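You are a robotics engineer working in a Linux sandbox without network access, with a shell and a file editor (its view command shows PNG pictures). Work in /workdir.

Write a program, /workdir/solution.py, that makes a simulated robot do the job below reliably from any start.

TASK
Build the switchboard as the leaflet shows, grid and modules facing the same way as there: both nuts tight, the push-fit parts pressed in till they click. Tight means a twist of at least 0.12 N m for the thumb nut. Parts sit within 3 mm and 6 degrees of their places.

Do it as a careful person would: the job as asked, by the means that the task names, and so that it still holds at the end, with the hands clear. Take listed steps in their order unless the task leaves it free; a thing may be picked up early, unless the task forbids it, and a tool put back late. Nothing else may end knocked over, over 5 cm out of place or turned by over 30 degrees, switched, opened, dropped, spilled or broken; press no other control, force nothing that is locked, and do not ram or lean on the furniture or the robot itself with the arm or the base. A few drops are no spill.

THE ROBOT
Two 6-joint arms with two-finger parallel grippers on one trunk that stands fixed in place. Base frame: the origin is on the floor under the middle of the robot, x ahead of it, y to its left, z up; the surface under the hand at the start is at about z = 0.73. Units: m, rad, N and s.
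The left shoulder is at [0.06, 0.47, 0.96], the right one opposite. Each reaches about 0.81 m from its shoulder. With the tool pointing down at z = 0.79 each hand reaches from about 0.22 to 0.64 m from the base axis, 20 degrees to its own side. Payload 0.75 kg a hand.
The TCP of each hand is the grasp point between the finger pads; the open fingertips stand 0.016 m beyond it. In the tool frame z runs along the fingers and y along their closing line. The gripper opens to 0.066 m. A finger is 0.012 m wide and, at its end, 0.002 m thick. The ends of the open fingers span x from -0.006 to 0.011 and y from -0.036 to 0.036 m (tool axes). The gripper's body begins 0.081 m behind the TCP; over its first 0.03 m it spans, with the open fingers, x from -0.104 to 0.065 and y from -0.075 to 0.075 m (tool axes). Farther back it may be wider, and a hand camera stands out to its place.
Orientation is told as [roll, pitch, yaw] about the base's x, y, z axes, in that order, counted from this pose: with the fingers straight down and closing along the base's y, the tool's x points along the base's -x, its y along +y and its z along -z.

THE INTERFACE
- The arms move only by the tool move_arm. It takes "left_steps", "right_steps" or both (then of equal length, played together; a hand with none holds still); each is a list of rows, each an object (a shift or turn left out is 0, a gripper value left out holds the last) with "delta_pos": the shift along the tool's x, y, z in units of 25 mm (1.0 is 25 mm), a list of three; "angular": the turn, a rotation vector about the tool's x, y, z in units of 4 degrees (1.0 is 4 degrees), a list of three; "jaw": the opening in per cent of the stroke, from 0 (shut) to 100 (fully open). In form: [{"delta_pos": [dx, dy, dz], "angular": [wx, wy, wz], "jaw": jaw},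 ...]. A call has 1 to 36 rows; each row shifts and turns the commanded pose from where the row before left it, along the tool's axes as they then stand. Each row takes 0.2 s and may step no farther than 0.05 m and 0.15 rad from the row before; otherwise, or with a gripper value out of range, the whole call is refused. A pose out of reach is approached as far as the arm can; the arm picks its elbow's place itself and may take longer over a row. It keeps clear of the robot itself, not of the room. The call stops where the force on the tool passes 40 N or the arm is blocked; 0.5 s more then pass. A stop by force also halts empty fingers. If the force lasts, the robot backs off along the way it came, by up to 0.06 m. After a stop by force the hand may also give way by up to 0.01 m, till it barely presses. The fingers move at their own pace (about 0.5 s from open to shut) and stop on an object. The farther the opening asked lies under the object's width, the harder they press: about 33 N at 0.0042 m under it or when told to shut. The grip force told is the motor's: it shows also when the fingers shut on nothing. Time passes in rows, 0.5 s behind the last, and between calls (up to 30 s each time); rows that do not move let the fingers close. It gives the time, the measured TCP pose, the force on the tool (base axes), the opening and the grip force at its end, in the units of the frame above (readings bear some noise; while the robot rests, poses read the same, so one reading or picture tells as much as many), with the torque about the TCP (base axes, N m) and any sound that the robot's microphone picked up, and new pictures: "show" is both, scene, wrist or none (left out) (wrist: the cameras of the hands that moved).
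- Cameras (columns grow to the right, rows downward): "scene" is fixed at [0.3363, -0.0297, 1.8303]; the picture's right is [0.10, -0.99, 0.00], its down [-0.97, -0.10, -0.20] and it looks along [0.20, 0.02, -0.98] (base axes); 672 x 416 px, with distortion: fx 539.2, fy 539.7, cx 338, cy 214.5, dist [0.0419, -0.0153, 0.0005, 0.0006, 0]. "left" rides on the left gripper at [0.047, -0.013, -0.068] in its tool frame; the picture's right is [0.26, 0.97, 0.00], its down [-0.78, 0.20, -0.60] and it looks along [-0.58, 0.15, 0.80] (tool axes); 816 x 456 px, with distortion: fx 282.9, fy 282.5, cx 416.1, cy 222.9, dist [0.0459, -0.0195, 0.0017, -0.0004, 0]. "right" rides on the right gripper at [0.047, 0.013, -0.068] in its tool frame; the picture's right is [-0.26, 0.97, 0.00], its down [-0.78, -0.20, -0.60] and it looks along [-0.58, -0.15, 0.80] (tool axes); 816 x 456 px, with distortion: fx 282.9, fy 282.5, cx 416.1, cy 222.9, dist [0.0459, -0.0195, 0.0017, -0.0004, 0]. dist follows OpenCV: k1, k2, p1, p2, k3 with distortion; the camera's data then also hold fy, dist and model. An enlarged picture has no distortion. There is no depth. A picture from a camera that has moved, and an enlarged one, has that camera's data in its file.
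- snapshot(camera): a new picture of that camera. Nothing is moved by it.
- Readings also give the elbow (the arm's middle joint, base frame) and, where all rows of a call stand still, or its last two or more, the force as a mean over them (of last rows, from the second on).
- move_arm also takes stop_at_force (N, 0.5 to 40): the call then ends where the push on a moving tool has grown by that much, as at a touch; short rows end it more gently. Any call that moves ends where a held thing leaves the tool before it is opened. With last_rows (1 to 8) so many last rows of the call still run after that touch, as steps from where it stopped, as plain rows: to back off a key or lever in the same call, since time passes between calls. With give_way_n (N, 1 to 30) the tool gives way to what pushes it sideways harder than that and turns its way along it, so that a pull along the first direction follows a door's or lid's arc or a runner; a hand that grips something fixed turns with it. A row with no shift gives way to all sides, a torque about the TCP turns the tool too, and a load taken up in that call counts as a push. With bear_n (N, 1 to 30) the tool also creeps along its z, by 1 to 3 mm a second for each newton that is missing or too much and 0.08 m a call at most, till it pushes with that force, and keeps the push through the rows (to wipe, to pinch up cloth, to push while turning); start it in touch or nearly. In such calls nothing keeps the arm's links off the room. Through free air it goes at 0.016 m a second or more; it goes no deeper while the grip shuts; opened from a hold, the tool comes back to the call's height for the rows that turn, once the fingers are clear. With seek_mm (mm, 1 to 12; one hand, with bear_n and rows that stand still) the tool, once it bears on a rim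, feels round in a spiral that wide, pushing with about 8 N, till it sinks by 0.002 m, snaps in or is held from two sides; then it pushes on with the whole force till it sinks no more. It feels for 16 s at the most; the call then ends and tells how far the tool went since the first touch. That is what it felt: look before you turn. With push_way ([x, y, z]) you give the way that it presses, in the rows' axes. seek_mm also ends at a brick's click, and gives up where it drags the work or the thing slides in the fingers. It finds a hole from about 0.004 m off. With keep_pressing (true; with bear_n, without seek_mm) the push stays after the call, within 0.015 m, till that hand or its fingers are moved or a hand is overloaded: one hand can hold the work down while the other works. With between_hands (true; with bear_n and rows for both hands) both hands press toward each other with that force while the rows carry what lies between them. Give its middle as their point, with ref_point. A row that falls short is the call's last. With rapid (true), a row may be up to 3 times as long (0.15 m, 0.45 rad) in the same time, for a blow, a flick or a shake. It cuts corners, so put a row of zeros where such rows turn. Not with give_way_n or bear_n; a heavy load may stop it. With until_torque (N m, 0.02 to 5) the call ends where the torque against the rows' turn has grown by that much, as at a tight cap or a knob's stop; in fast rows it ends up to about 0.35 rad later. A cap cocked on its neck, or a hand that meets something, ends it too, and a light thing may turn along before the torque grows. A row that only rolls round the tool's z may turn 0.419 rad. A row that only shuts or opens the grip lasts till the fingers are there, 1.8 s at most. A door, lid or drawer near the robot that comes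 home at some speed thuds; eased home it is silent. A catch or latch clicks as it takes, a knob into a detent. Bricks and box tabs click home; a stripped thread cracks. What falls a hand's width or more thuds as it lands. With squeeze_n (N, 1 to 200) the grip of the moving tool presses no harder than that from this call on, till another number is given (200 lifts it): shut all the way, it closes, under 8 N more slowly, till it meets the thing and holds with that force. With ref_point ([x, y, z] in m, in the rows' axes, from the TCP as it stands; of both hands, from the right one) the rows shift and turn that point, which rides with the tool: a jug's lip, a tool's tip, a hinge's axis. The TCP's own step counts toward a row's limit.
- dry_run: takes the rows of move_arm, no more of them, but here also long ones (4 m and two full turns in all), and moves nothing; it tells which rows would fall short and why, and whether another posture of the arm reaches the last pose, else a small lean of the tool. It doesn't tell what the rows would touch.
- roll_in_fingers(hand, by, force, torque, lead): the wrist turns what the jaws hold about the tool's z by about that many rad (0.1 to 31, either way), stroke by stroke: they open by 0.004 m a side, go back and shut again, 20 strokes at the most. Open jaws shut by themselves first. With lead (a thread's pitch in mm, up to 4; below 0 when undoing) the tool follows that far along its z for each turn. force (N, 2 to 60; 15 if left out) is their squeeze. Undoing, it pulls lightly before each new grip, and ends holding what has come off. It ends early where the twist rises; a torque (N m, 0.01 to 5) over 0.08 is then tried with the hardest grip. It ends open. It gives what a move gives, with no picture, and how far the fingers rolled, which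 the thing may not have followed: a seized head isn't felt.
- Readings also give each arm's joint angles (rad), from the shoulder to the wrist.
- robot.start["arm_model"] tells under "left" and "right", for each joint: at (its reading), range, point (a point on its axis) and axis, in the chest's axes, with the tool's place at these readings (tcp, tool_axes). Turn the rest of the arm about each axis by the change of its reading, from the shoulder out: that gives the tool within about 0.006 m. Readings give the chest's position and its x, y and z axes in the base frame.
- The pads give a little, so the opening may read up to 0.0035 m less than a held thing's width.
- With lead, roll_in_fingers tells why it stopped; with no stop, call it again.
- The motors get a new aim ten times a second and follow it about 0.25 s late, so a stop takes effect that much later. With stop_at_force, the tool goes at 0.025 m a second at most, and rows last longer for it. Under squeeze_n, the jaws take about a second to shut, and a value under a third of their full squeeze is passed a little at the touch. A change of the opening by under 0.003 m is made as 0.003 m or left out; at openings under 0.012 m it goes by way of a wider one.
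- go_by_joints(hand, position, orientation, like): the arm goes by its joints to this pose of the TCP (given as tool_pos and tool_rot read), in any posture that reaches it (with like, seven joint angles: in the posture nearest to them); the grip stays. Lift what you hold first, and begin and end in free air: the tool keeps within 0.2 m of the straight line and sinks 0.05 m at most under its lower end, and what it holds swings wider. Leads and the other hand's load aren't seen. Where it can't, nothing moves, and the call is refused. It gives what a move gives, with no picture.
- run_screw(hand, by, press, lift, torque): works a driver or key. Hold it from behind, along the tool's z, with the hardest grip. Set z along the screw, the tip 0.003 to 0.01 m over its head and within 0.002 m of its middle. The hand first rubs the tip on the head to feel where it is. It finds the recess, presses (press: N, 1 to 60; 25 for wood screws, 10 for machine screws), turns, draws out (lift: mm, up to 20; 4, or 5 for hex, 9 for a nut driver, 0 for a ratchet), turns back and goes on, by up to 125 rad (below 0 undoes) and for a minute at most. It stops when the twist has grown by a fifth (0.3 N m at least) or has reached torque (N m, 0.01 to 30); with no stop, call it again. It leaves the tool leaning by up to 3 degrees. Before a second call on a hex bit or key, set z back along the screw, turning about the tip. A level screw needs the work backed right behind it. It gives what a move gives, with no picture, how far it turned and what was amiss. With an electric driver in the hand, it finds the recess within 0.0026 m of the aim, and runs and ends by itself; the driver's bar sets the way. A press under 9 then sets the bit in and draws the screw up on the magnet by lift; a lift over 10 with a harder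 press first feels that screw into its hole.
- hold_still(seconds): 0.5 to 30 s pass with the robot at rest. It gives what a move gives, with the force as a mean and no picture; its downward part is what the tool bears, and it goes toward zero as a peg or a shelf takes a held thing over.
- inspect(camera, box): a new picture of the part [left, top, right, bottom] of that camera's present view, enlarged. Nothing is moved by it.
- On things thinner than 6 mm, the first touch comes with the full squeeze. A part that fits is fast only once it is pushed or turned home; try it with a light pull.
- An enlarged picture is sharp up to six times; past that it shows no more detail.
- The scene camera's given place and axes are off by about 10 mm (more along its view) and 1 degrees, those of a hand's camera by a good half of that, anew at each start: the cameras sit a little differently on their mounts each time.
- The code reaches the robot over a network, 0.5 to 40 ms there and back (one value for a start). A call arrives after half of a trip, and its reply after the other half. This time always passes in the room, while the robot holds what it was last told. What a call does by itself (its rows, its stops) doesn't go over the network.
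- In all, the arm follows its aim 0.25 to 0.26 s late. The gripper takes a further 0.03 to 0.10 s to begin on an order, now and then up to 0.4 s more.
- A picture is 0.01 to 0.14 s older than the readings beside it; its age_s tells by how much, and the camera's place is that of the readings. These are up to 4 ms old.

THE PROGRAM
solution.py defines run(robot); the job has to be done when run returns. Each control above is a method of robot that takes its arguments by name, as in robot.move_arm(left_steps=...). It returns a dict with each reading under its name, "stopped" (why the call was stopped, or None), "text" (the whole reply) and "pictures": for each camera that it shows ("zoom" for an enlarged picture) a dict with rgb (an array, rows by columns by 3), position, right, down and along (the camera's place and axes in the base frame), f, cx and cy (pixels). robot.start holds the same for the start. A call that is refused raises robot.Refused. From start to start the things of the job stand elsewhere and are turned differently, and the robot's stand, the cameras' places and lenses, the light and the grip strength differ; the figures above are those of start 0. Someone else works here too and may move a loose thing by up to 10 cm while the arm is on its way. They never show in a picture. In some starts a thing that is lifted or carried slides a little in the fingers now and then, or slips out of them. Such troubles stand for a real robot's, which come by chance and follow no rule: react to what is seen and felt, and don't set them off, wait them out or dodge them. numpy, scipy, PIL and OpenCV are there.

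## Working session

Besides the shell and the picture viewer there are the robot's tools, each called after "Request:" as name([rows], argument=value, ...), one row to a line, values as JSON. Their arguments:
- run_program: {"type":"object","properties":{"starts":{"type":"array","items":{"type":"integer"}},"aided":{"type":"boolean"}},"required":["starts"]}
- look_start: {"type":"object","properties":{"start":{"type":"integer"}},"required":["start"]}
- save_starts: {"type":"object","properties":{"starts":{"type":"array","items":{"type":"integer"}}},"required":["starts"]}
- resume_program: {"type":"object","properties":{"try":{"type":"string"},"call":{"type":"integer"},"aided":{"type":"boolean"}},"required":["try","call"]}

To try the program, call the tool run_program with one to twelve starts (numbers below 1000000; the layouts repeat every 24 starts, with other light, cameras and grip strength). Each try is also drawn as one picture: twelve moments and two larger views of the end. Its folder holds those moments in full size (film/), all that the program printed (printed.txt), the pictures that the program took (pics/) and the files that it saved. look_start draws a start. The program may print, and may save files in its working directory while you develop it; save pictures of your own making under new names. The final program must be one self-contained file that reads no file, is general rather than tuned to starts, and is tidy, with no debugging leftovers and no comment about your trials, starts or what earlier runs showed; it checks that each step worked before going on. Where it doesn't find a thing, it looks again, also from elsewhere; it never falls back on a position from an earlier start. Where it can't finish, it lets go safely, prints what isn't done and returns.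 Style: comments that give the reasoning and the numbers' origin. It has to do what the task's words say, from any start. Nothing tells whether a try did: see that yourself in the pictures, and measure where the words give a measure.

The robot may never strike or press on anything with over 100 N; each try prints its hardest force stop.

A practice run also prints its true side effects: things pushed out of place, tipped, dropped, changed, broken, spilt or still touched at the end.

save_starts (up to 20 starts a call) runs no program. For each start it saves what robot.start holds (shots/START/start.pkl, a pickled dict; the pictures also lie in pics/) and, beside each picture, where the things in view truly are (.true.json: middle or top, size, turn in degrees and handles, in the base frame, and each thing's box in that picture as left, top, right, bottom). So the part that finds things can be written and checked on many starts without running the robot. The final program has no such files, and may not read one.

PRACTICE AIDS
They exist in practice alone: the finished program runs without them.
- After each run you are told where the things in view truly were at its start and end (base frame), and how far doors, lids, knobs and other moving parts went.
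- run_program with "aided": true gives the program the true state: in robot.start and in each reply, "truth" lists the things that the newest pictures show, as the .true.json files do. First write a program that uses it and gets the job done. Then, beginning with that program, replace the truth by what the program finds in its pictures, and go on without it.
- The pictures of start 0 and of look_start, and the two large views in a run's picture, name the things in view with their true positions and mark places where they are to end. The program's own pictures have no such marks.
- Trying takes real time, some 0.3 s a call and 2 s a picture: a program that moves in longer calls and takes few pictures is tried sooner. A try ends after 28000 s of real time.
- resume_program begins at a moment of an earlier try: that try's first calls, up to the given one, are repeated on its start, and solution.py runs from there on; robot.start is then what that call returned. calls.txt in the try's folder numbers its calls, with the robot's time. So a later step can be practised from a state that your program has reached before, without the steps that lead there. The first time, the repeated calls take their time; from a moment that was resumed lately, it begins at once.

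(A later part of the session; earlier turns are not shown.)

```bash
cd /workdir && wc -l src/*.py && cat src/00_head.py src/10_shape.py src/15_parts.py
```

```text
   116 src/00_head.py
   120 src/10_shape.py
   117 src/15_parts.py
   259 src/20_vision.py
   189 src/25_search.py
    93 src/30_chart.py
   243 src/40_arm.py
    78 src/50_grasp.py
   243 src/60_bench.py
   151 src/64_plan.py
   133 src/68_hands.py
   249 src/70_build.py
    11 src/90_run.py
  2002 total
"""Builds the switchboard."""
import collections
import functools
import itertools

import cv2
import numpy as np
from scipy.linalg import block_diag
from scipy.spatial import ConvexHull, cKDTree
from scipy.spatial.transform import Rotation

MM = 0.001
DEG = np.pi / 180
TABLE = 0.73  # height of the table top, from the task
UP = np.array([0.0, 0.0, 1.0])
AXES = np.kron(np.eye(3), [[1], [-1]]) + 0.0


# --------------------------------------------------------------------------------------
# Poses are 4 x 4 matrices; a twist is (shift, rotation vector) about a named point.
# --------------------------------------------------------------------------------------

def turn(vector):
    return cv2.Rodrigues(np.asarray(vector, float))[0]


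def turn_of(R):
    return Rotation.from_matrix(R[:3, :3]).as_rotvec()


def rx(a):
    c, s = np.cos(a), np.sin(a)
    return np.array([[1.0, 0, 0], [0, c, -s], [0, s, c]])


def ry(a):
    c, s = np.cos(a), np.sin(a)
    return np.array([[c, 0, s], [0, 1.0, 0], [-s, 0, c]])


def rz(a):
    c, s = np.cos(a), np.sin(a)
    return np.array([[c, -s, 0], [s, c, 0], [0, 0, 1.0]])


def pose(p=(0, 0, 0), R=None):
    T = np.eye(4)
    T[:3, 3] = p
    if R is not None:
        T[:3, :3] = R
    return T


def inv(T):
    return pose(-T[:3, :3].T @ T[:3, 3], T[:3, :3].T)


def apply(T, points):
    return np.asarray(points, float) @ T[:3, :3].T + T[:3, 3]


def raised(T, dz):
    return pose(UP * dz) @ T


def twist_pose(twist, about):
    R = turn(twist[3:])
    return pose(about + twist[:3] - R @ about, R)


def twist_of(D, about):
    return np.r_[apply(D, about) - about, turn_of(D)]


def yaw_of(T):
    return np.arctan2(T[1, 0] - T[0, 1], T[0, 0] + T[1, 1])


def tilt_of(T):
    return np.arccos(np.clip(T[2, 2], -1, 1))


def wrap(angle, period=2 * np.pi):
    return (angle + period / 2) % period - period / 2


def norm(v):
    return np.linalg.norm(v, axis=-1)


def unit(v):
    return v / np.maximum(norm(v), 1e-12)[..., None]


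def spread_of(mm, degrees):
    """A twist's standard deviations, each given for all three axes or axis by axis."""
    return np.r_[np.ones(3) * mm * MM, np.ones(3) * degrees * DEG]


def lattice(low, high, pace):
    return np.array(list(itertools.product(*[np.linspace(a, b, int(np.ceil((b - a) / pace)) + 1) for a, b in zip(low, high)])))


def flat(T):
    """The pose of a part that stands on the table under T."""
    return pose((T[0, 3], T[1, 3], TABLE), rz(yaw_of(T)))


def stands(T):
    return tilt_of(T) < 3 * DEG and T[2, 3] < TABLE + 2 * MM


def on_table(mm, degrees):
    return spread_of((mm, mm, 0.05), (0.05, 0.05, degrees))


# --------------------------------------------------------------------------------------
# Shapes: unions of convex solids that can be ray-cast and whose edges can be looked for.
# --------------------------------------------------------------------------------------

class Solid:
    """A convex solid. `lines` are its straight edges, `rings` its round ones."""

    def __init__(self, corners, colour, lines=(), rings=()):
        self.corners = np.array(corners, float) * MM
        self.planes = np.unique(ConvexHull(self.corners).equations.round(7), axis=0)
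        self.colour = colour
        self.lines = np.array(lines, float).reshape(-1, 2, 3) * MM
        self.rings = np.array(rings, float).reshape(-1, 4) * MM


def prism(outline, z0, z1, colour):
    top = [(x, y, z1) for x, y in outline]
    return Solid(top + [(x, y, z0) for x, y in outline], colour, list(zip(top, top[1:] + top[:1])))


def box(x, y, wide, deep, z0, z1, colour, bevel=0.0, corner=0.0):
    """A rounded edge shows 0.29 of its radius inside of both its faces."""
    def ring(z, inset):
        return [(x + a * (wide / 2 - inset), y + b * (deep / 2 - inset), z)
                for a, b in ((-1, -1), (1, -1), (1, 1), (-1, 1))]
    cut = 0.29 * bevel
    lines = list(zip(ring(z0, 0.29 * corner), ring(z1, 0.29 * corner)))
    for level in ring(z0 + cut, cut), ring(z1 - cut, cut):
        lines += zip(level, level[1:] + level[:1])
    return Solid(ring(z0, 0) + ring(z1, 0), colour, lines)


def cylinder(x, y, across, z0, z1, colour, bevel=0.0, taper=0.0):
    angles = np.arange(16) * np.pi / 8
    r0, r1, cut = across / 2, (across - taper) / 2, 0.29 * bevel
    corners = [(x + r * np.cos(a), y + r * np.sin(a), z) for a in angles for z, r in ((z0, r0), (z1, r1))]
    rings = [(x, y, z1 - cut, r1 - cut)] + ([(x, y, z0 + cut, r0 - cut)] if z1 - z0 > 0.5 else [])
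    solid = Solid(corners, colour, rings=rings)
    solid.barrel = np.array([x, y, z0 + bevel, z1 - bevel, r0, r1]) * MM
    return solid


class Shape:
    def __init__(self, solids, spacing):
        self.solids = solids
        self.planes = np.vstack([s.planes for s in solids])
        self.first = np.cumsum([0] + [len(s.planes) for s in solids])[:-1]
        self.owner = np.repeat(np.arange(len(solids)), [len(s.planes) for s in solids])
        self.colours = np.array([s.colour for s in solids], float)
        corners = np.vstack([s.corners for s in solids])
        self.low, self.high = corners.min(0), corners.max(0)
        self.middle = (self.low + self.high) / 2
        self.radius = norm(corners - self.middle).max()
        self.hull = corners[ConvexHull(corners).vertices]
        self.spacing = spacing * MM
        self.barrels = [s.barrel for s in solids if len(s.rings) == 2 and s.barrel[3] - s.barrel[2] > 3 * MM]
        points, ways = [np.zeros((0, 3))], [np.zeros((0, 3))]
        for solid in solids:
            for a, b in solid.lines:
                length = norm(b - a)
                if length > 2.6 * MM:
                    n = max(2, round(length / self.spacing + 0.01))
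                    rim = min(0.25, 1.0 * MM / length)  # corners are rounded: keep off them
                    share = rim + (1 - 2 * rim) * (np.arange(n) + 0.5) / n
                    points.append(a + np.outer(share, b - a))
                    ways.append(np.tile((b - a) / length, (n, 1)))
            for x, y, z, r in solid.rings:
                n = max(8, round(2 * np.pi * r / min(self.spacing, 2 * MM)))
                c, s = np.cos(np.arange(n) * 2 * np.pi / n), np.sin(np.arange(n) * 2 * np.pi / n)
                points.append(np.c_[x + r * c, y + r * s, np.full(n, z)])
                ways.append(np.c_[-s, c, np.zeros(n)])
        self.points, self.ways = np.vstack(points), np.vstack(ways)

    def edges(self, eye):
        """Edge points with their directions; a cylinder's outline depends on the eye."""
        points, ways = [self.points], [self.ways]
        for x, y, z0, z1, r0, r1 in self.barrels:
            away = eye[:2] - (x, y)
            spread = np.arccos(min(1.0, r0 / max(norm(away), 1e-9)))
            n = max(2, round((z1 - z0) / min(self.spacing, 2 * MM)))
            z, r = np.linspace((z0, r0), (z1, r1), 2 * n + 1)[1::2].T
            for a in np.arctan2(away[1], away[0]) + np.array([-spread, spread]):
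                points.append(np.c_[x + r * np.cos(a), y + r * np.sin(a), z])
                ways.append(np.tile(UP, (n, 1)))
        return np.vstack(points), np.vstack(ways)

    def cast(self, eye, rays):
        """Distance, colour and normal where each ray first meets the shape."""
        slope = rays @ self.planes[:, :3].T
        slope[np.abs(slope) < 1e-9] = 1e-9
        t = -(self.planes[:, :3] @ eye + self.planes[:, 3]) / slope
        entries = np.where(slope < 0, t, -np.inf)
        enter = np.maximum.reduceat(entries, self.first, axis=1)
        leave = np.minimum.reduceat(np.where(slope > 0, t, np.inf), self.first, axis=1)
        enter[(enter > leave) | (enter < 0)] = np.inf
        solid = enter.argmin(1)
        face = np.where(self.owner == solid[:, None], entries, -np.inf).argmax(1)
        return enter.min(1), self.colours[solid], self.planes[face, :3]

    def lying(self, up):
        """The pose in which the shape lies on the origin with this direction of its own pointing up."""
        R = ry(-np.arctan2(np.hypot(*up[:2]), up[2])) @ rz(-np.arctan2(up[1], up[0]))
        return pose(-np.r_[R[:2] @ self.middle, (self.hull @ R[2]).min()], R)

    def distance(self, points):
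        """How far each point is outside the shape at least; below 0 inside."""
        beyond = points @ self.planes[:, :3].T + self.planes[:, 3]
        return np.maximum.reduceat(beyond, self.first, axis=1).min(1)


def room(points, bodies):
    """The least distance from the points to the bodies, up to 20 mm."""
    least = 20 * MM
    for shape, T in bodies:
        near = points[norm(points - apply(T, shape.middle)) < shape.radius + least]
        if len(near):
            least = min(least, shape.distance(apply(inv(T), near)).min())
    return least


# --------------------------------------------------------------------------------------
# The parts, measured in enlarged pictures (mm). Each stands on z = 0, and +y is the way
# that is up in the leaflet: where the triangles, the earth pin and the red marks point.
# --------------------------------------------------------------------------------------

# Colours as the cameras give them in middling light; only their ratios matter.
TABLE_GREY, WHITE, DARK, BLACK = (128, 138, 151), (178, 186, 196), (64, 70, 85), (38, 42, 49)
RED, BRASS, WOOD, BROWN = (158, 52, 62), (180, 150, 60), (100, 78, 76), (115, 85, 75)
SLATE, TEAL, STEEL = (62, 70, 88), (47, 96, 120), (160, 170, 195)
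# Other looks of some: the wood as it mirrors nothing, glossy things as they mirror a lamp, the table in a shadow.
LOOKS = [(WOOD, (48, 32, 20)), (WOOD, (190, 180, 190)), (BROWN, (140, 120, 115)), (DARK, (96, 104, 120)),
         (TABLE_GREY, (80, 92, 112))]

RIM, PLATE, STUD = 36, 4, 86  # the case's height, the grid's thickness, a stud's distance from the middle
LARGE, BARS = ("case", "grid", "cover"), ("red bar", "black bar")
WIDE, ROUND = ("outlet", "regulator"), ("nut", "knob")
# The leaflet's modules in its order, with the middles of their windows in the grid.
WINDOWS = [("outlet", -24.67, -35), ("outlet", 24.67, -35), ("regulator", 25.75, 35),
           ("switch", -37, 35), ("switch", -11.25, 35), ("switch", -62.75, -35), ("switch", 62.75, -35),
           ("pilot", -62.75, 35), ("fuse", 62.75, 35)]
MODULES = {kind for kind, _, _ in WINDOWS}
# The leaflet's steps: each part with its seat in the case's frame.
STEPS = [(kind, pose(np.array(place) * MM)) for kind, *place in [
    ("red bar", 0, 28, 10), ("black bar", 0, -28, 10), ("grid", 0, 0, RIM),
    ("nut", STUD, 0, RIM + PLATE), ("nut", -STUD, 0, RIM + PLATE), *[(*window, 28) for window in WINDOWS],
    ("cover", 0, 0, RIM), ("knob", 25.75, 35, 58)]]


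def triangles(y, z):
    return [prism([(x - 6.4, y), (x + 6.4, y), (x, y + 8.4)], z, z + 0.2, WHITE) for x in (-30, 30)]


def case_shape():
    solids = [box(0, 0, 204, 152, 0, 10, WOOD)] + triangles(66.7, RIM)
    for side, colour in (1, RED), (-1, BLACK):
        solids += [box(side * 91, 0, 22, 152, 0, RIM, WOOD, 0.5, 0.5), box(0, side * 71, 160, 10, 0, RIM, WOOD, 0.5, 0.5),
                   cylinder(side * STUD, 0, 4.5, RIM, 51, STEEL)]
        for wall in -1, 1:
            solids += [box(wall * 32.25, side * 28, 2.5, 14, 10, 16.5, colour),
                       box(0, side * 28 + wall * 8.25, 62, 2.5, 10, 16.5, colour)]
    return Shape(solids, 4)


def grid_shape():
    solids = [box(0, 0, 194.5, 28, 0, PLATE, SLATE), box(0, 0, 100, 14, PLATE, 14, SLATE, 0.8, 0.8)] + triangles(60, PLATE)
    for side in -1, 1:
        ends = sorted([-97.25, 97.25] + [x + way * (21.5 if kind in WIDE else 10.25)
                                         for kind, x, y in WINDOWS for way in (-1, 1) if y * side > 0])
        solids += [box((a + b) / 2, side * 35, b - a, 42, 0, PLATE, SLATE) for a, b in zip(ends[::2], ends[1::2])]
        solids += [box(0, side * 63.5, 194.5, 15, 0, PLATE, SLATE),
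                   cylinder(side * STUD, 0, 6.6, PLATE - 0.1, PLATE + 0.05, BLACK)]
    return Shape(solids, 4)


def cover_shape():
    strips, skirt = [box(0, 0, 150, 24.4, 20, 22, TEAL)], []
    for side in -1, 1:
        strips += [box(0, side * 66.3, 150, 17, 20, 22, TEAL), box(side * 87.9, 0, 25.8, 149.6, 20, 22, TEAL, 0, 3)]
        skirt += [box(side * 99.55, 0, 2.5, 149.6, 0, 20, TEAL, 0, 3), box(0, side * 73.55, 196.6, 2.5, 0, 20, TEAL)]
    # The shadows under the strips are darker than the cover, so they count as part of it.
    shadows = [Solid(strip.corners / MM * (1, 1, 0.01), BLACK) for strip in strips]
    return Shape(strips + skirt + shadows, 4)


def bar_shape(colour):
    return Shape([box(0, 0, 60, 12, 0, 15.3, colour, 0.5, 0.5)]
                 + [cylinder(12 * k, 0, 5.5, 15.3, 16.5, BRASS, 0.4) for k in range(-2, 3)], 2)


def knob_shape():
    cap = Solid([(r * np.cos(a), r * np.sin(a), z) for a in np.arange(16) * np.pi / 8 for r, z in ((11.8, 12.6), (10, 14))], BROWN)
    # The glossy side mirrors the table, so it looks as bright as the top and only the outline is of use.
    side = cylinder(0, 0, 24.9, 0, 12.6, (150, 115, 100), 0.3, taper=1.3)
    return Shape([cap, side, cylinder(0, 0, 8, -0.05, 0.05, (60, 45, 35))], 1.5)


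def module_shape(wide, *marks):
    return Shape([box(0, 0, wide, 44.2, 12, 30, WHITE, 0.5, 1.5), box(0, 0, wide - 3.2, 41.2, 0, 12, DARK, 0.5, 1), *marks], 2)


def dot(x, y, across):
    return cylinder(x, y, across, 30, 30.1, BLACK)


@functools.lru_cache(maxsize=64)
def finger_shape(gap):
    """The two fingers in the tool's frame; only their outlines near the tips are looked for."""
    solids = []
    for side in -1, 1:
        def section(z, low, high, inner, outer):
            return [(x, side * (gap / MM / 2 + y), z) for x, y in ((low, inner), (high, inner), (high, outer), (low, outer))]
        tip, waist = section(16.1, -1.15, 8.77, 0.05, 2.02), section(-30, -17.34, 18.19, 4.42, 21.53)
        solids.append(Solid(tip + waist, BLACK, list(zip(tip, waist))[:3] + [tip[:2]]))
        solids.append(Solid(waist + section(-44, -22, 22, 4.4, 28) + section(-70, -22, 30, 4.4, 34), BLACK))
    return Shape(solids, 1.5)


SHAPES = {
    "case": case_shape(),
    "grid": grid_shape(),
    "cover": cover_shape(),
    "red bar": bar_shape((140, 60, 68)),
    "black bar": bar_shape((52, 57, 68)),
    "nut": Shape([cylinder(0, 0, 15.8, 0, 10.85, BRASS, 0.6)]
                 + [cylinder(0, 0, 7.1, z - 0.05, z + 0.05, (70, 58, 25)) for z in (0, 10.85)], 1.2),
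    "knob": knob_shape(),
    "outlet": module_shape(45, dot(0, 11.1, 7.5), dot(-9.5, -7.9, 5.5), dot(9.5, -7.9, 5.5)),
    "regulator": module_shape(45, cylinder(0, 0, 6, 30, 38, (135, 148, 175), 0.8),
                              *[dot(17.5 * np.sin(k * 55 * DEG), 17.5 * np.cos(k * 55 * DEG), 2.1 + 0.4 * k)
                                for k in range(-2, 3)]),
    "switch": module_shape(22.8, box(0, 13.7, 8, 3.9, 33.9, 34.3, RED),
                           Solid([(8.5 * a, 18 * b, z) for a in (-1, 1) for b in (-1, 1) for z in (30, 32.2 + 1.6 * b)], WHITE)),
    "pilot": module_shape(22.8, box(0, 0, 13.4, 25.7, 30, 32, RED, 0.5)),
    "fuse": module_shape(22.8, box(0, 0, 13.6, 30, 30, 33, BLACK, 0.5)),
}
```

```bash
cd /workdir && cat src/60_bench.py
```

```text
# --------------------------------------------------------------------------------------
# The bench: both arms, and where the parts are.
# --------------------------------------------------------------------------------------

KIT = [*LARGE, *[kind for kind, _, _ in WINDOWS], *BARS, "knob", "nut", "nut"]
# All that a hand can hide from the scene camera, with that camera's error added.
HAND_BLOCK = Shape([Solid([(x * a, y * b, z) for x, y, z in ((25, 55, 30), (110, 95, -70), (110, 60, -230))
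                           for a in (-1, 1) for b in (-1, 1)], BLACK)], 4)
# Places (x, y on the arm's own side, degrees toward the middle) from which a hand camera overlooks the table.
LOOKOUTS = [(0.45, 0.15, 17), (0.52, 0.33, 85), (0.3, 0.33, 70), (0.28, 0.42, 0)]


class Part(Frame):
    def __init__(self, chart, kind):
        super().__init__(chart, None, np.eye(4), np.zeros(6), SHAPES[kind])
        self.kind = kind
        self.lost = True  # its pose is unknown
        self.fallen = False  # it may lie anyhow, and on other parts
        self.sought = False  # the hand cameras have looked for it in vain
        self.earlier = self.whence = None  # the last scene picture from before it was lost, and its place then
        self.laid = 0 * UP  # where its top pointed as it was set down; a knob on its side hardly shows that
        self.guesses = []  # rival poses that a second view has yet to decide between
        self.score = 0.0  # how well it agreed with the last picture that had it in view
        self.missed = False  # the last picture that should have shown it did not
        self.seat = np.eye(4) if kind == "case" else None  # the seat in the case that it has been put in
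        self.tries = 0  # how often it has been pressed or turned there

    def mislay(self):
        """Notes that the part has fallen, somewhere near its last pose."""
        self.put(None, raised(self.T, min(0.0, TABLE + 0.03 - self.p[2])), np.zeros(6))
        self.lost, self.fallen, self.laid, self.seat, self.tries = True, True, 0 * UP, None, 0


class Bench:
    def __init__(self, robot):
        self.robot, self.chart = robot, Chart()
        self.arms = [Arm(robot, self.chart, side) for side in ("left", "right")]
        self.scene = Frame(self.chart, None, Picture(robot.start["pictures"]["scene"]).T, spread_of((10, 10, 20), 1))
        self.parts = [Part(self.chart, kind) for kind in KIT]
        self.case, self.grid, self.cover = self.parts[:3]
        self.parked = set()

    def known(self):
        return [part for part in self.parts if not part.lost]

    def loose(self):
        return [part for part in self.known() if part.parent is None and part.kind not in LARGE]

    def bodies(self, *but):
        return [part.body for part in self.known() if part not in but]

    def held(self, arm):
        return next((part for part in self.known() if part.parent is arm.tool), None)

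    def cross(self, arm, T, gap=None):
        """Goes up, across with 18 mm to spare over the tallest part, and down to T."""
        load, arm.trim = self.held(arm), np.zeros(6)
        points = hand_points(arm.gap)
        if load:
            points = np.vstack([points, apply(load.local, load.shape.hull)])
        level = max([TABLE + 0.05] + [apply(U, shape.hull)[:, 2].max() for shape, U in self.bodies(load)]) + 18 * MM
        start, end = (raised(U, max(0.0, level - apply(U, points)[:, 2].min())) for U in (arm.goal, T))
        poses = arm.line(start) + arm.arc(start, end, (28 if load else 40) * MM)
        if end[2, 3] > T[2, 3]:
            poses += [end] + arm.line(T, start=end)
        if not arm.follow(poses, gap):
            raise Setback(f"the {load.kind} slipped out of the fingers" if load and arm.gap < 5 * MM
                          else f"the {arm.side} arm was stopped on its way")

    def park(self, arm):
        """Takes the arm out of the other one's way and of the scene camera's view."""
        if arm not in self.parked:
            self.cross(arm, tool_at((0.33, -0.49 * arm.sign, TABLE + 0.14), 0))
            self.parked.add(arm)

    def travel(self, arm, T, gap=None):
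        for other in self.arms:
            if other is not arm:
                self.park(other)
        self.parked.discard(arm)
        self.cross(arm, T, gap)

    def study(self, picture, camera, hiding):
        for part in self.known():
            part.doubt(spread_of((0.1, 0.1, 0.01), (0.01, 0.01, 0.05)))
        scores = self.chart.learn(picture, camera, self.known(), hiding)
        seen = set()
        for part, score in scores.items():
            part.score = score
            # A part in its seat vouches for those that it is fitted to, which it may hide.
            while score > AGREES and isinstance(part, Part):
                seen.add(part)
                part = part.parent
        for part in seen | {part for part in scores if picture.scale(part.p) < 0.9 * MM}:
            part.missed = part not in seen
        return seen

    def look(self, arm):
        """Takes a hand picture and gives the parts that are where the chart has them."""
        self.view = arm.picture()
        return self.study(self.view, arm.camera, [arm.tool.body])

    def zoom(self, wide, point, radius):
        """An enlarged scene picture round a point, with about 0.5 mm to a pixel."""
        wide.T = self.scene.T
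        half = np.minimum(wide.size / wide.size[1] * max(0.1, radius + 0.02) / wide.scale(point), wide.size / 2 - 1)
        middle = np.clip(wide.project(point), half, wide.size - 1 - half)
        reply = self.robot.inspect(camera="scene", box=[round(v) for v in np.r_[middle - half, middle + half]])
        picture = Picture(reply["pictures"]["zoom"])
        picture.T = self.scene.T
        return picture

    def adopt(self, part, T, camera):
        part.lost = part.missed = False
        part.fallen = not stands(T)
        part.put(None, T, spread_of(10, 6) if part.fallen else on_table(50, 10))
        if part.fallen and apply(T, part.shape.hull)[:, 2].min() < TABLE + 2 * MM:
            part.put(None, T, spread_of((10, 10, 0.7), 4))
        self.chart.tie(part, camera)

    def search(self, wide, camera, hiding):
        """Looks for the lost parts in a picture, the large ones first."""
        self.search_standing(wide, camera, hiding)
        for part in self.parts:
            if part.lost:
                self.search_fallen(part, wide, camera, hiding)

    def search_standing(self, wide, camera, hiding):
        def lost(kind):
            return next((part for part in self.parts if part.lost and not part.fallen and part.kind == kind), None)
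        # A side of a fallen part can pass for a smaller one that stands.
        wary = 0.15 * any(part.lost and part.fallen for part in self.parts)
        for wanted in filter(lost, dict.fromkeys(KIT)):
            shape = SHAPES[wanted]
            for place in likely_places(wide, shape, self.bodies() + hiding, 20):
                if not lost(wanted):
                    break
                picture = self.zoom(wide, place, 1.3 * shape.radius) if camera is self.scene else wide
                score, T = outline_near(picture, wanted, place, self.bodies() + hiding)
                if score < 0.3 or picture.scale(place) > 1.2 * MM:
                    continue
                score, share, kind, T = identify(picture, wanted, T, self.bodies() + hiding)
                free = room(apply(T, shape.points), self.bodies()) > -2 * MM
                if lost(kind) and free and convincing(score - wary, share - wary):
                    self.adopt(lost(kind), T, camera)

    def search_fallen(self, part, wide, camera, hiding):
        shape, bodies, last = part.shape, self.bodies(), apply(part.T, part.shape.middle)
        change, places, guesses = changes(self.overview, part.earlier or self.overview), [], []

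        def plausible(guess):
            """Among so many poses, false ones fit on other things; but there the scene is as it was before."""
            points = apply(guess.T, shape.middle + 0.7 * (shape.points - shape.middle))
            pixels = self.overview.project(points)
            shown = self.overview.inside(pixels) & (cast(self.overview.eye, unit(points - self.overview.eye), self.hands)[3] < 0)
            if not part.earlier or shown.mean() < 0.5 or norm(points.mean(0) - part.whence) < shape.radius:
                return convincing(guess.score, guess.share)
            return guess.score > 0.4 and guess.merit > 0.9 and change[tuple(pixels[shown, ::-1].round().astype(int).T)].mean() > 0.45

        for place in itertools.chain(changed_places(self.overview, change, shape, bodies, last, 4), [last],
                                     *[likely_places(wide, shape, bodies + hiding, 2, side) for side in (UP, -UP)]):
            if wide.inside(wide.project(place)) and all(norm(np.cross(place - other, unit(place - wide.eye))) > 0.01 for other in places):
                places.append(place)
                picture = self.zoom(wide, place, 1.3 * shape.radius) if camera is self.scene else wide
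                if picture.scale(place) < 1.2 * MM:
                    guesses += filter(plausible, tumbled_near(picture, part.kind, place, bodies, hiding))
                if any(guess.merit > 2.2 for guess in guesses):
                    break
        guesses = [guess._replace(merit=guess.merit + 0.3 * guess.T[:3, 2] @ part.laid) for guess in guesses]
        part.guesses = sorted(guesses, key=lambda guess: -guess.merit)[:12]
        if guesses:
            self.adopt(part, part.guesses[0].T, camera)

    def confirm(self, wide, hiding):
        """Checks each known part that the scene camera has in view."""
        seen = set()
        for part in self.known():
            if part not in seen and part.parent is None and wide.inside(wide.project(part.p)):
                seen |= self.study(self.zoom(wide, part.p, part.shape.radius), self.scene, hiding)
        for part in seen:
            part.missed = False

    def follow_case(self, wide):
        """With other parts in it the case no longer looks like itself; the uppermost is sought round its last place."""
        top, was = [part for part in self.parts[:3] if part.seat is not None][-1], self.case.T
        edges = Edges(self.zoom(wide, top.p, 0.2), *top.body, self.bodies(top) + self.hands)
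        for T in [was, *[flat(D @ was) for _, D in slide(edges, 0.11, np.arange(-30, 31, 3) * DEG, 3)], was]:
            if self.case.missed:
                self.case.put(None, T, on_table(10, 4))
                self.confirm(wide, self.hands)

    def survey(self):
        """Brings the chart up to date: anything loose may have been moved meanwhile."""
        for arm in self.arms:
            self.park(arm)
        hands = self.hands = [(HAND_BLOCK, arm.tool.T) for arm in self.arms]
        wide = self.overview = Picture(self.robot.snapshot(camera="scene")["pictures"]["scene"])
        wide.T = self.scene.T
        self.confirm(wide, hands)
        laden = any(part.parent is self.case for part in self.parts)
        if laden and self.case.missed:
            self.follow_case(wide)
        for part in self.parts[laden:]:
            part.lost |= part.missed and part.parent is None
        if len(self.known()) < len(KIT):
            self.search(wide, self.scene, hands)
            self.confirm(wide, hands)
        for part in self.known():
            if not part.guesses:
                part.earlier, part.whence = wide, apply(part.T, part.shape.middle)

    def lookout(self, arm, x, y, degrees):
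        self.travel(arm, tool_at((x, -arm.sign * y, TABLE + 0.13), arm.sign * degrees * DEG), STROKE)
        return self.look(arm)

    def scout(self):
        """Looks with the hand cameras for what the scene camera did not find."""
        for place, arm in itertools.product(LOOKOUTS, self.arms):
            if len(self.known()) < len(KIT):
                self.lookout(arm, *place)
                self.search(self.view, arm.camera, [arm.tool.body])

    def find_mount(self, arm, picture):
        """Finds where the hand camera sits by the fingers in its picture; it may be 12 mm off its given place."""
        fingers, given = arm.tool.shape, picture.T @ inv(arm.mount)
        shifted = [settle(picture, fingers, given @ pose(shift), [spread_of(3, 0.01)])[1]
                   for shift in itertools.product(np.arange(-12, 13, 6) * MM, repeat=3)]
        T = max(shifted, key=lambda T: settle(picture, fingers, T, [spread_of(1, 0.3)])[0])
        arm.camera.put(arm.tool, arm.tool.T @ inv(T) @ picture.T, spread_of(4.5, 0.35))
        self.chart.learn(picture, arm.camera, [arm.tool])

    def calibrate(self, arm):
        """Measures the hand camera's place at three openings of the fingers, then the arm's errors by the parts."""
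        for gap in STROKE, 0.7 * STROKE, 0.45 * STROKE:
            arm.grip(gap)
            picture = arm.picture()
            # Seen from the right place the fingers score over 0.93, from a wrong one up to 0.87.
            if gap == STROKE or self.chart.learn(picture, arm.camera, [arm.tool])[arm.tool] < 0.9:
                self.find_mount(arm, picture)
        for place in LOOKOUTS[:2]:
            self.lookout(arm, *place)
```

```bash
cd /workdir && cat src/64_plan.py src/68_hands.py
```

```text
# --------------------------------------------------------------------------------------
# Planning. With its tool upright an arm reaches 0.6 m from the shoulder. Case, grid and
# cover stand farther off, so they are pulled nearer, and what is in their way is moved first.
# --------------------------------------------------------------------------------------

Hold = collections.namedtuple("Hold", "cost arm grasp")
FACING = rz(-90 * DEG)  # as in the leaflet, seen from the robot
WORKPLACE = pose((0.345, 0, TABLE), FACING)  # as near as the robot's stand lets the fingers come
REACHED = 0.58  # x at which the middle of grid or cover can be gripped
# Where the fingertips are set to pull a large part, and where they are aimed in the pull (mm, its frame). The
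# heavy case is pinched by its near wall; for grid and cover both fingers hook behind the near strip. The pull
# lifts the soft arm by up to 4 mm, which is all of the grid's thickness, so there they are aimed lower.
HOOKS = {"case": ((0, -70, 22), (0, -71, 22)), "grid": ((0, -42, 1), (0, -50, -2.5)), "cover": ((0, -36, 11), (0, -50, 10))}
HAND_CORNERS = np.insert(hand_points(STROKE), 3, 1, axis=1)[ConvexHull(hand_points(STROKE)).vertices]
SPOTS = lattice((0.29, -0.5, TABLE), (0.57, 0.48, TABLE), 0.02)


def strain(arm, T):
    """A cost for holding the tool at T (a pose or an array of them) and over it; infinite where the arm cannot."""
    q, margin = arm.angles_for(T), arm.margin(T)
    x, _, z, _ = np.moveaxis(T @ HAND_CORNERS.T, -2, 0)
    wrist = T[..., :3, 3] - HAND * T[..., :3, 2]
    # The robot's stand reaches to x = 0.165 and 0.105 m above the table; the nearer wall is at y = 0.61.
    clear = ((x > 0.185) | (z > TABLE + 0.125)).all(-1) & (wrist[..., 0] > 0.215) & (np.abs(wrist[..., 1]) < 0.52)
    can = clear & (margin > 0) & (arm.margin(raised(T, 0.06)) > -0.15)
    return np.where(can, 6 * np.maximum(0, 0.3 - margin) + 0.3 * q[..., 3] ** 2 + 0.05 * q[..., 5] ** 2, np.inf)


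def crowding(T, gap, bodies):
    """A cost for how near the open hand comes to bodies, table and walls; infinite where it touches."""
    points = apply(T, hand_points(gap))
    spare = room(points, bodies)
    if spare < 1 * MM or points[:, 2].min() < TABLE or np.abs(points[:, 1]).max() > 0.59:
        return np.inf
    return max(0.0, 1 - spare / (4 * MM))


def turns_of(kind, T):
    """The poses in which a part lies as at T."""
    return np.array([T @ pose(R=rz(a * DEG)) for a in range(0, 360, 30 if kind in ROUND else 360)])


class Planner(Bench):
    def __init__(self, robot):
        super().__init__(robot)
        self.to_do, self.setbacks, self.dice = list(STEPS), 0, np.random.default_rng(0)

    def whim(self, *size):
        """A random cost that grows with the setbacks in this step, so that a retry goes another way."""
        return 0.7 * max(0, self.setbacks - 1) * self.dice.random(*size)

    def seat_of(self, part):
        """Where the part is to go, in the case's frame."""
        return next(seat for kind, seat in self.to_do if kind == part.kind)

    def holds(self, part, candidates):
        """Those of the holds in which the part can be taken where it lies, the easiest first."""
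        found, bodies = [], self.bodies(part)
        for cost, arm, grasp in candidates:
            cost += strain(arm, part.T @ grasp.T) + self.whim()
            if cost < np.inf:
                found.append(Hold(cost + crowding(part.T @ grasp.T, grasp.opening, bodies), arm, grasp))
        return sorted((hold for hold in found if hold.cost < np.inf), key=lambda hold: hold.cost)

    def any_holds(self, part):
        """The holds for moving a part; those from all sides only if it is fallen or hard to get at."""
        holds = [] if part.fallen else [Hold(g.cost, arm, g) for arm in self.arms for g in grasps_of(part.kind, False)]
        return self.holds(part, holds) or self.holds(part, [
            Hold(g.cost + 3 * (1 + down), arm, g) for g in tumbling_grasps(part.kind)
            for down in [(part.T @ g.T)[2, 2]] if down < -0.5 for arm in self.arms])

    def fitting_holds(self, part):
        """The holds in which the part can be put into its seat."""
        seats = turns_of(part.kind, (WORKPLACE if self.is_far(self.case) else self.case.T) @ self.seat_of(part))
        found = [Hold(grasp.cost + 1.5 * strain(arm, seats @ grasp.T).min(), arm, grasp)
                 for arm in self.arms for grasp in grasps_of(part.kind, True)]
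        return sorted((hold for hold in found if hold.cost < np.inf), key=lambda hold: hold.cost)

    def is_far(self, part):
        limit = WORKPLACE[0, 3] + 0.04 if part is self.case else REACHED + 0.025
        return not part.lost and part.parent is None and part.p[0] > limit

    def haul(self, part, arm=None):
        """How a large part is pulled in: the arm, the tool's poses, and the part's pose at the end."""
        start = part.T if part.T[0, 1] > 0 else part.T @ pose(R=rz(np.pi))
        end = WORKPLACE if part is self.case else pose((REACHED, part.p[1], TABLE), FACING)
        first, last = (apply(T, np.array(hook) * MM) for T, hook in zip((start, end), HOOKS[part.kind]))
        pinch = part is self.case
        # The case goes to the arm that faces its near wall least, for that one's pads lie flattest on it.
        arm = arm or min(self.arms, key=lambda a: (first - a.stand.p) @ start[:3, 1] if pinch else norm(first - a.stand.p))
        poses = []
        for share in np.linspace(0, 1, int(norm(last - first) / 0.01) + 2):
            tip = first + (share, share, share > 0) * (last - first)
            out = (tip - arm.stand.p) * (1, 1, 0)
            yaw = (1 - share) * yaw_of(start @ inv(end)) + arm.sign * np.pi / 2 * pinch
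            # The tool points outward as far as it takes to keep the wrist within 0.58 m; that lowers the tips' near corners.
            way = unit(out) if pinch else rz(yaw)[:, 0]
            slant = np.clip((norm(out) - 0.578) / (HAND + TIP[2]) / (way @ unit(out)), 0, 0.85)
            lean = np.r_[UP * 5 * MM * slant, np.arcsin(slant) * np.cross(way, UP)]
            poses.append(twist_pose(lean, tip) @ tool_at(tip, yaw))
        return arm, poses, end @ inv(start) @ part.T

    def lane(self, part):
        """Points that the part and the hand pass through while it is pulled in; it swings into line on the way."""
        _, poses, end = self.haul(part)
        block = lattice(part.shape.low + (0, 0, 5 * MM), part.shape.high * (1, 1, 0) + (0, 0, 5 * MM), 0.012)
        points = [apply(pose(p, R), block) for p in np.linspace(part.p, end[:3, 3], 12) for R in (part.T[:3, :3], end[:3, :3])]
        points = np.vstack(points + [apply(T, hand_points(36 * MM)) for T in poses])
        return points[points[:, 2] < TABLE + 0.05]

    def in_the_way(self, part):
        lane = self.lane(part)
        return [other for other in self.loose() if room(lane, [other.body]) < 12 * MM]

    def next_holds(self, part, up):
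        """The holds that take a part further when this side of it is up: into its seat, or onto a better side."""
        if up[2] > 0.5:
            return self.fitting_holds(part)
        return [Hold(0, arm, grasp) for grasp in tumbling_grasps(part.kind) for ups in [sides_up(part.kind, grasp)]
                if up in ups and max(other[2] for other in ups) > up[2] for arm in self.arms]

    def spot_for(self, part, holds):
        """One of the holds, and a free place to set the part down in it, from which it is easily taken further."""
        taken = [apply(T, shape.points) for shape, T in self.bodies(part)]
        taken += [self.lane(large) for large in self.parts[:3] if self.is_far(large)]
        spare = cKDTree(np.vstack(taken)[:, :2]).query(SPOTS[:, :2])[0] - norm(part.shape.high[:2])
        spots, spare = SPOTS[spare > 0.018], spare[spare > 0.018]
        places = np.array([pose(spot, rz(angle * DEG)) for spot in spots for angle in range(0, 360, 30)]).reshape(-1, 4, 4)
        # Short ways, the scene camera's view (the middle) and room for the fingers are preferred.
        liking = 2 * norm(spots - part.p) + 2 * np.abs(spots[:, 1]) + 100 * np.maximum(0, 0.035 + 0.03 * part.fallen - spare)
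        # Just beyond the case both arms can work, so that place is kept for handing parts over.
        liking += 4 * (norm(spots - WORKPLACE[:3, 3] - (0.125, 0.02, 0)) < 0.12)
        able = collections.defaultdict(list)
        for hold in holds:
            for up in sides_up(part.kind, hold.grasp):
                able[up].append(hold)
        for up in sorted(able, key=lambda up: -up[2]):
            poses, holds = places @ part.shape.lying(up), able[up][:60]
            now = np.array([hold.cost + strain(hold.arm, poses @ hold.grasp.T) for hold in holds])
            later = np.full(len(poses), 15.0)
            for hold in self.next_holds(part, up):
                later = np.minimum(later, hold.cost + strain(hold.arm, poses @ hold.grasp.T))
            costs = now.min(0) + later + np.repeat(liking, 12) + self.whim(len(poses))
            for index in np.argsort(costs)[:200]:
                for k in np.argsort(now[:, index])[:3]:
                    grasp = holds[k].grasp
                    if now[k, index] + crowding(poses[index] @ grasp.T, grasp.opening, self.bodies(part)) < np.inf:
                        return holds[k], poses[index]
        raise Setback(f"there is no free place for the {part.kind}")


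# --------------------------------------------------------------------------------------
# Handling: picking parts up, setting them down, and pulling the large ones nearer.
# --------------------------------------------------------------------------------------

class Hands(Planner):
    def expect(self, arm, part):
        self.verify(arm, part, self.look(arm))

    def verify(self, arm, part, seen):
        """If a part agrees poorly with the last picture, it or the case that it is in may have been nudged."""
        if part not in seen or part.score < 0.6:
            (part if part.parent is None else self.case).doubt(on_table(5, 3))
            # The dark sides of fallen parts show poorly in the hand's shadow.
            if part not in self.study(self.view, arm.camera, [arm.tool.body]) and not (part.fallen and part.score > 0.33):
                part.missed, part.lost = True, part.fallen
                raise Setback(f"the {part.kind} is not where it was")

    def regard(self, arm, part):
        """A look that also measures how the part sits in the fingers; it may have slid between them, or out."""
        part.doubt(spread_of((0.7, 0.2, 0.7), (0.7, 1.5, 0.7)), arm.tool.T[:3, :3])
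        if arm.gap > self.gripped - 3 * MM:
            seen = self.look(arm)
            if part in seen:
                return seen
            pads, others = arm.tool.T @ pose(TIP), self.bodies(part) + [arm.tool.body]
            starts = [pads @ pose((x * MM, 0, z * MM), ry(angle * DEG)) @ inv(pads) @ part.T
                      for x in (-4, 0, 4) for z in (-3, 1, 5) for angle in (-20, -10, 0, 10, 20)]
            score, T = max((settle(self.view, part.shape, T, [spread_of(1.5, 4), spread_of(0.7, 1.5)], others)
                            for T in starts), key=lambda fit: fit[0])
            if score > AGREES:
                part.put(arm.tool, T, spread_of(0.7, 1.5))
                seen = self.study(self.view, arm.camera, [arm.tool.body])
                if part in seen:
                    return seen
        raise Setback(f"the {part.kind} is not in the fingers as it should be")

    def examine(self, part):
        """Looks closely at a fallen part, or for it where it fell; the scene camera cannot tell its height."""
        back = pose((0.02, 0, -0.13 if part.lost or part.kind in LARGE else -0.09))
        views = [(strain(arm, T) + abs(lean) / 20 + self.whim(), arm, T) for arm in self.arms
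                 for yaw, lean in itertools.product(range(0, 360, 30), range(-40, 41, 20))
                 for T in [tool_at(apply(part.T, part.shape.middle), yaw * DEG, lean * DEG) @ back]]
        cost, arm, T = min(views, key=lambda view: view[0])
        if cost == np.inf:
            return
        self.travel(arm, T, STROKE)
        part.lost = True
        self.look(arm)
        others = self.bodies() + [arm.tool.body]
        fits = [settle(self.view, part.shape, guess.T, [on_table(3, 3), on_table(1, 1)], others) for guess in part.guesses]
        both = [(first.merit + second.merit, second.T) for first, second
                in zip(part.guesses, judged(self.view, part.shape, fits, others)) if second.score > 0.3]
        if both:
            self.adopt(part, max(both, key=lambda guess: guess[0])[1], arm.camera)
        else:
            self.search_fallen(part, self.view, arm.camera, [arm.tool.body])
        part.guesses = []
        self.study(self.view, arm.camera, [arm.tool.body])

    def pick(self, part, hold):
        _, arm, grasp = hold
        # Wide open, the fingers hide less of the part.
        self.travel(arm, short_of(part.T @ grasp.T, 45 * MM), max(grasp.opening, 40 * MM))
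        self.expect(arm, part)
        arm.follow(arm.line(short_of(part.T @ grasp.T, 16 * MM), 12 * MM), grasp.opening)
        self.expect(arm, part)
        if not arm.reach(part.T @ grasp.T, 1.3 * MM):
            raise Setback(f"the fingers did not get round the {part.kind}")
        arm.grip(0)
        # The pads give by up to 3.5 mm.
        if not -4.5 * MM < arm.gap - grasp.width < 2 * MM:
            arm.grip(grasp.opening)
            raise Setback(f"the fingers did not close on the {part.kind}")
        self.gripped = arm.gap
        # The closing fingers centre the part between them.
        aside = apply(inv(arm.tool.T) @ part.T @ grasp.T, TIP)[1]
        part.put(arm.tool, pose(-aside * arm.tool.T[:3, 1]) @ part.T, spread_of(1, 2))
        arm.follow(arm.line(raised(arm.goal, 20 * MM), 8 * MM))
        self.regard(arm, part)

    def let_go(self, arm, by=10 * MM):
        """Opens the fingers by so much and lifts them clear."""
        arm.grip(arm.gap + by, squeeze_n=200)
        arm.follow(arm.line(raised(arm.goal, 40 * MM), 12 * MM))

    def set_down(self, arm, part, T):
        self.travel(arm, raised(T, 15 * MM) @ inv(part.local))
        try:
            self.regard(arm, part)
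        except Setback:
            part.fallen = True
        arm.reach(raised(T, 0.5 * MM) @ inv(part.local), 2 * MM)
        part.put(None, flat(part.T), on_table(1.5, 3))
        # How a fallen part has come to lie, and which way it faces, is looked at afresh.
        part.lost, part.laid = part.fallen, T[:3, 2]
        self.let_go(arm)
        self.look(arm)

    def move_aside(self, parts):
        """Moves the easiest of these parts to a free place, or a neighbour that keeps the fingers from them."""
        neighbours = [other for other in self.loose() if min(norm(other.p - part.p) for part in parts) < 0.08]
        for group in parts, neighbours:
            options = [(holds, part) for part in group for holds in [self.any_holds(part)] if holds]
            if options:
                holds, part = min(options, key=lambda option: option[0][0].cost)
                hold, T = self.spot_for(part, holds)
                self.pick(part, hold)
                return self.set_down(hold.arm, part, T)
        raise Setback(f"the {parts[0].kind} cannot be gripped where it lies")

    def pull_in(self, part):
        arm, poses, _ = self.haul(part)
        self.travel(arm, raised(poses[0], 50 * MM), STROKE)
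        self.expect(arm, part)
        arm, poses, end = self.haul(part, arm)
        pinch = part is self.case
        arm.follow(arm.line(raised(poses[0], 30 * MM), 6 * MM), 36 * MM)
        if not arm.reach(poses[0], 2 * MM):
            raise Setback(f"the fingers did not get behind the edge of the {part.kind}")
        if pinch:
            # The full squeeze of the slanted pads would tip the case up.
            arm.grip(0, squeeze_n=15)
        arm.follow(poses)
        # The tool trails its command under the pull; it must not catch up as it lifts off.
        trail = (arm.tool.p - poses[-1][:3, 3]) * (1, 1, 0)
        arm.regain()
        part.put(None, pose(trail) @ end, on_table(10, 6))
        arm.follow(arm.line(pose(trail + (0 if pinch else 12 * MM, 0, 0)) @ poses[-1], 5 * MM))
        self.let_go(arm, 20 * MM * pinch)
        arm.follow(arm.line(raised(arm.goal, 50 * MM)), STROKE)
        self.expect(arm, part)
```

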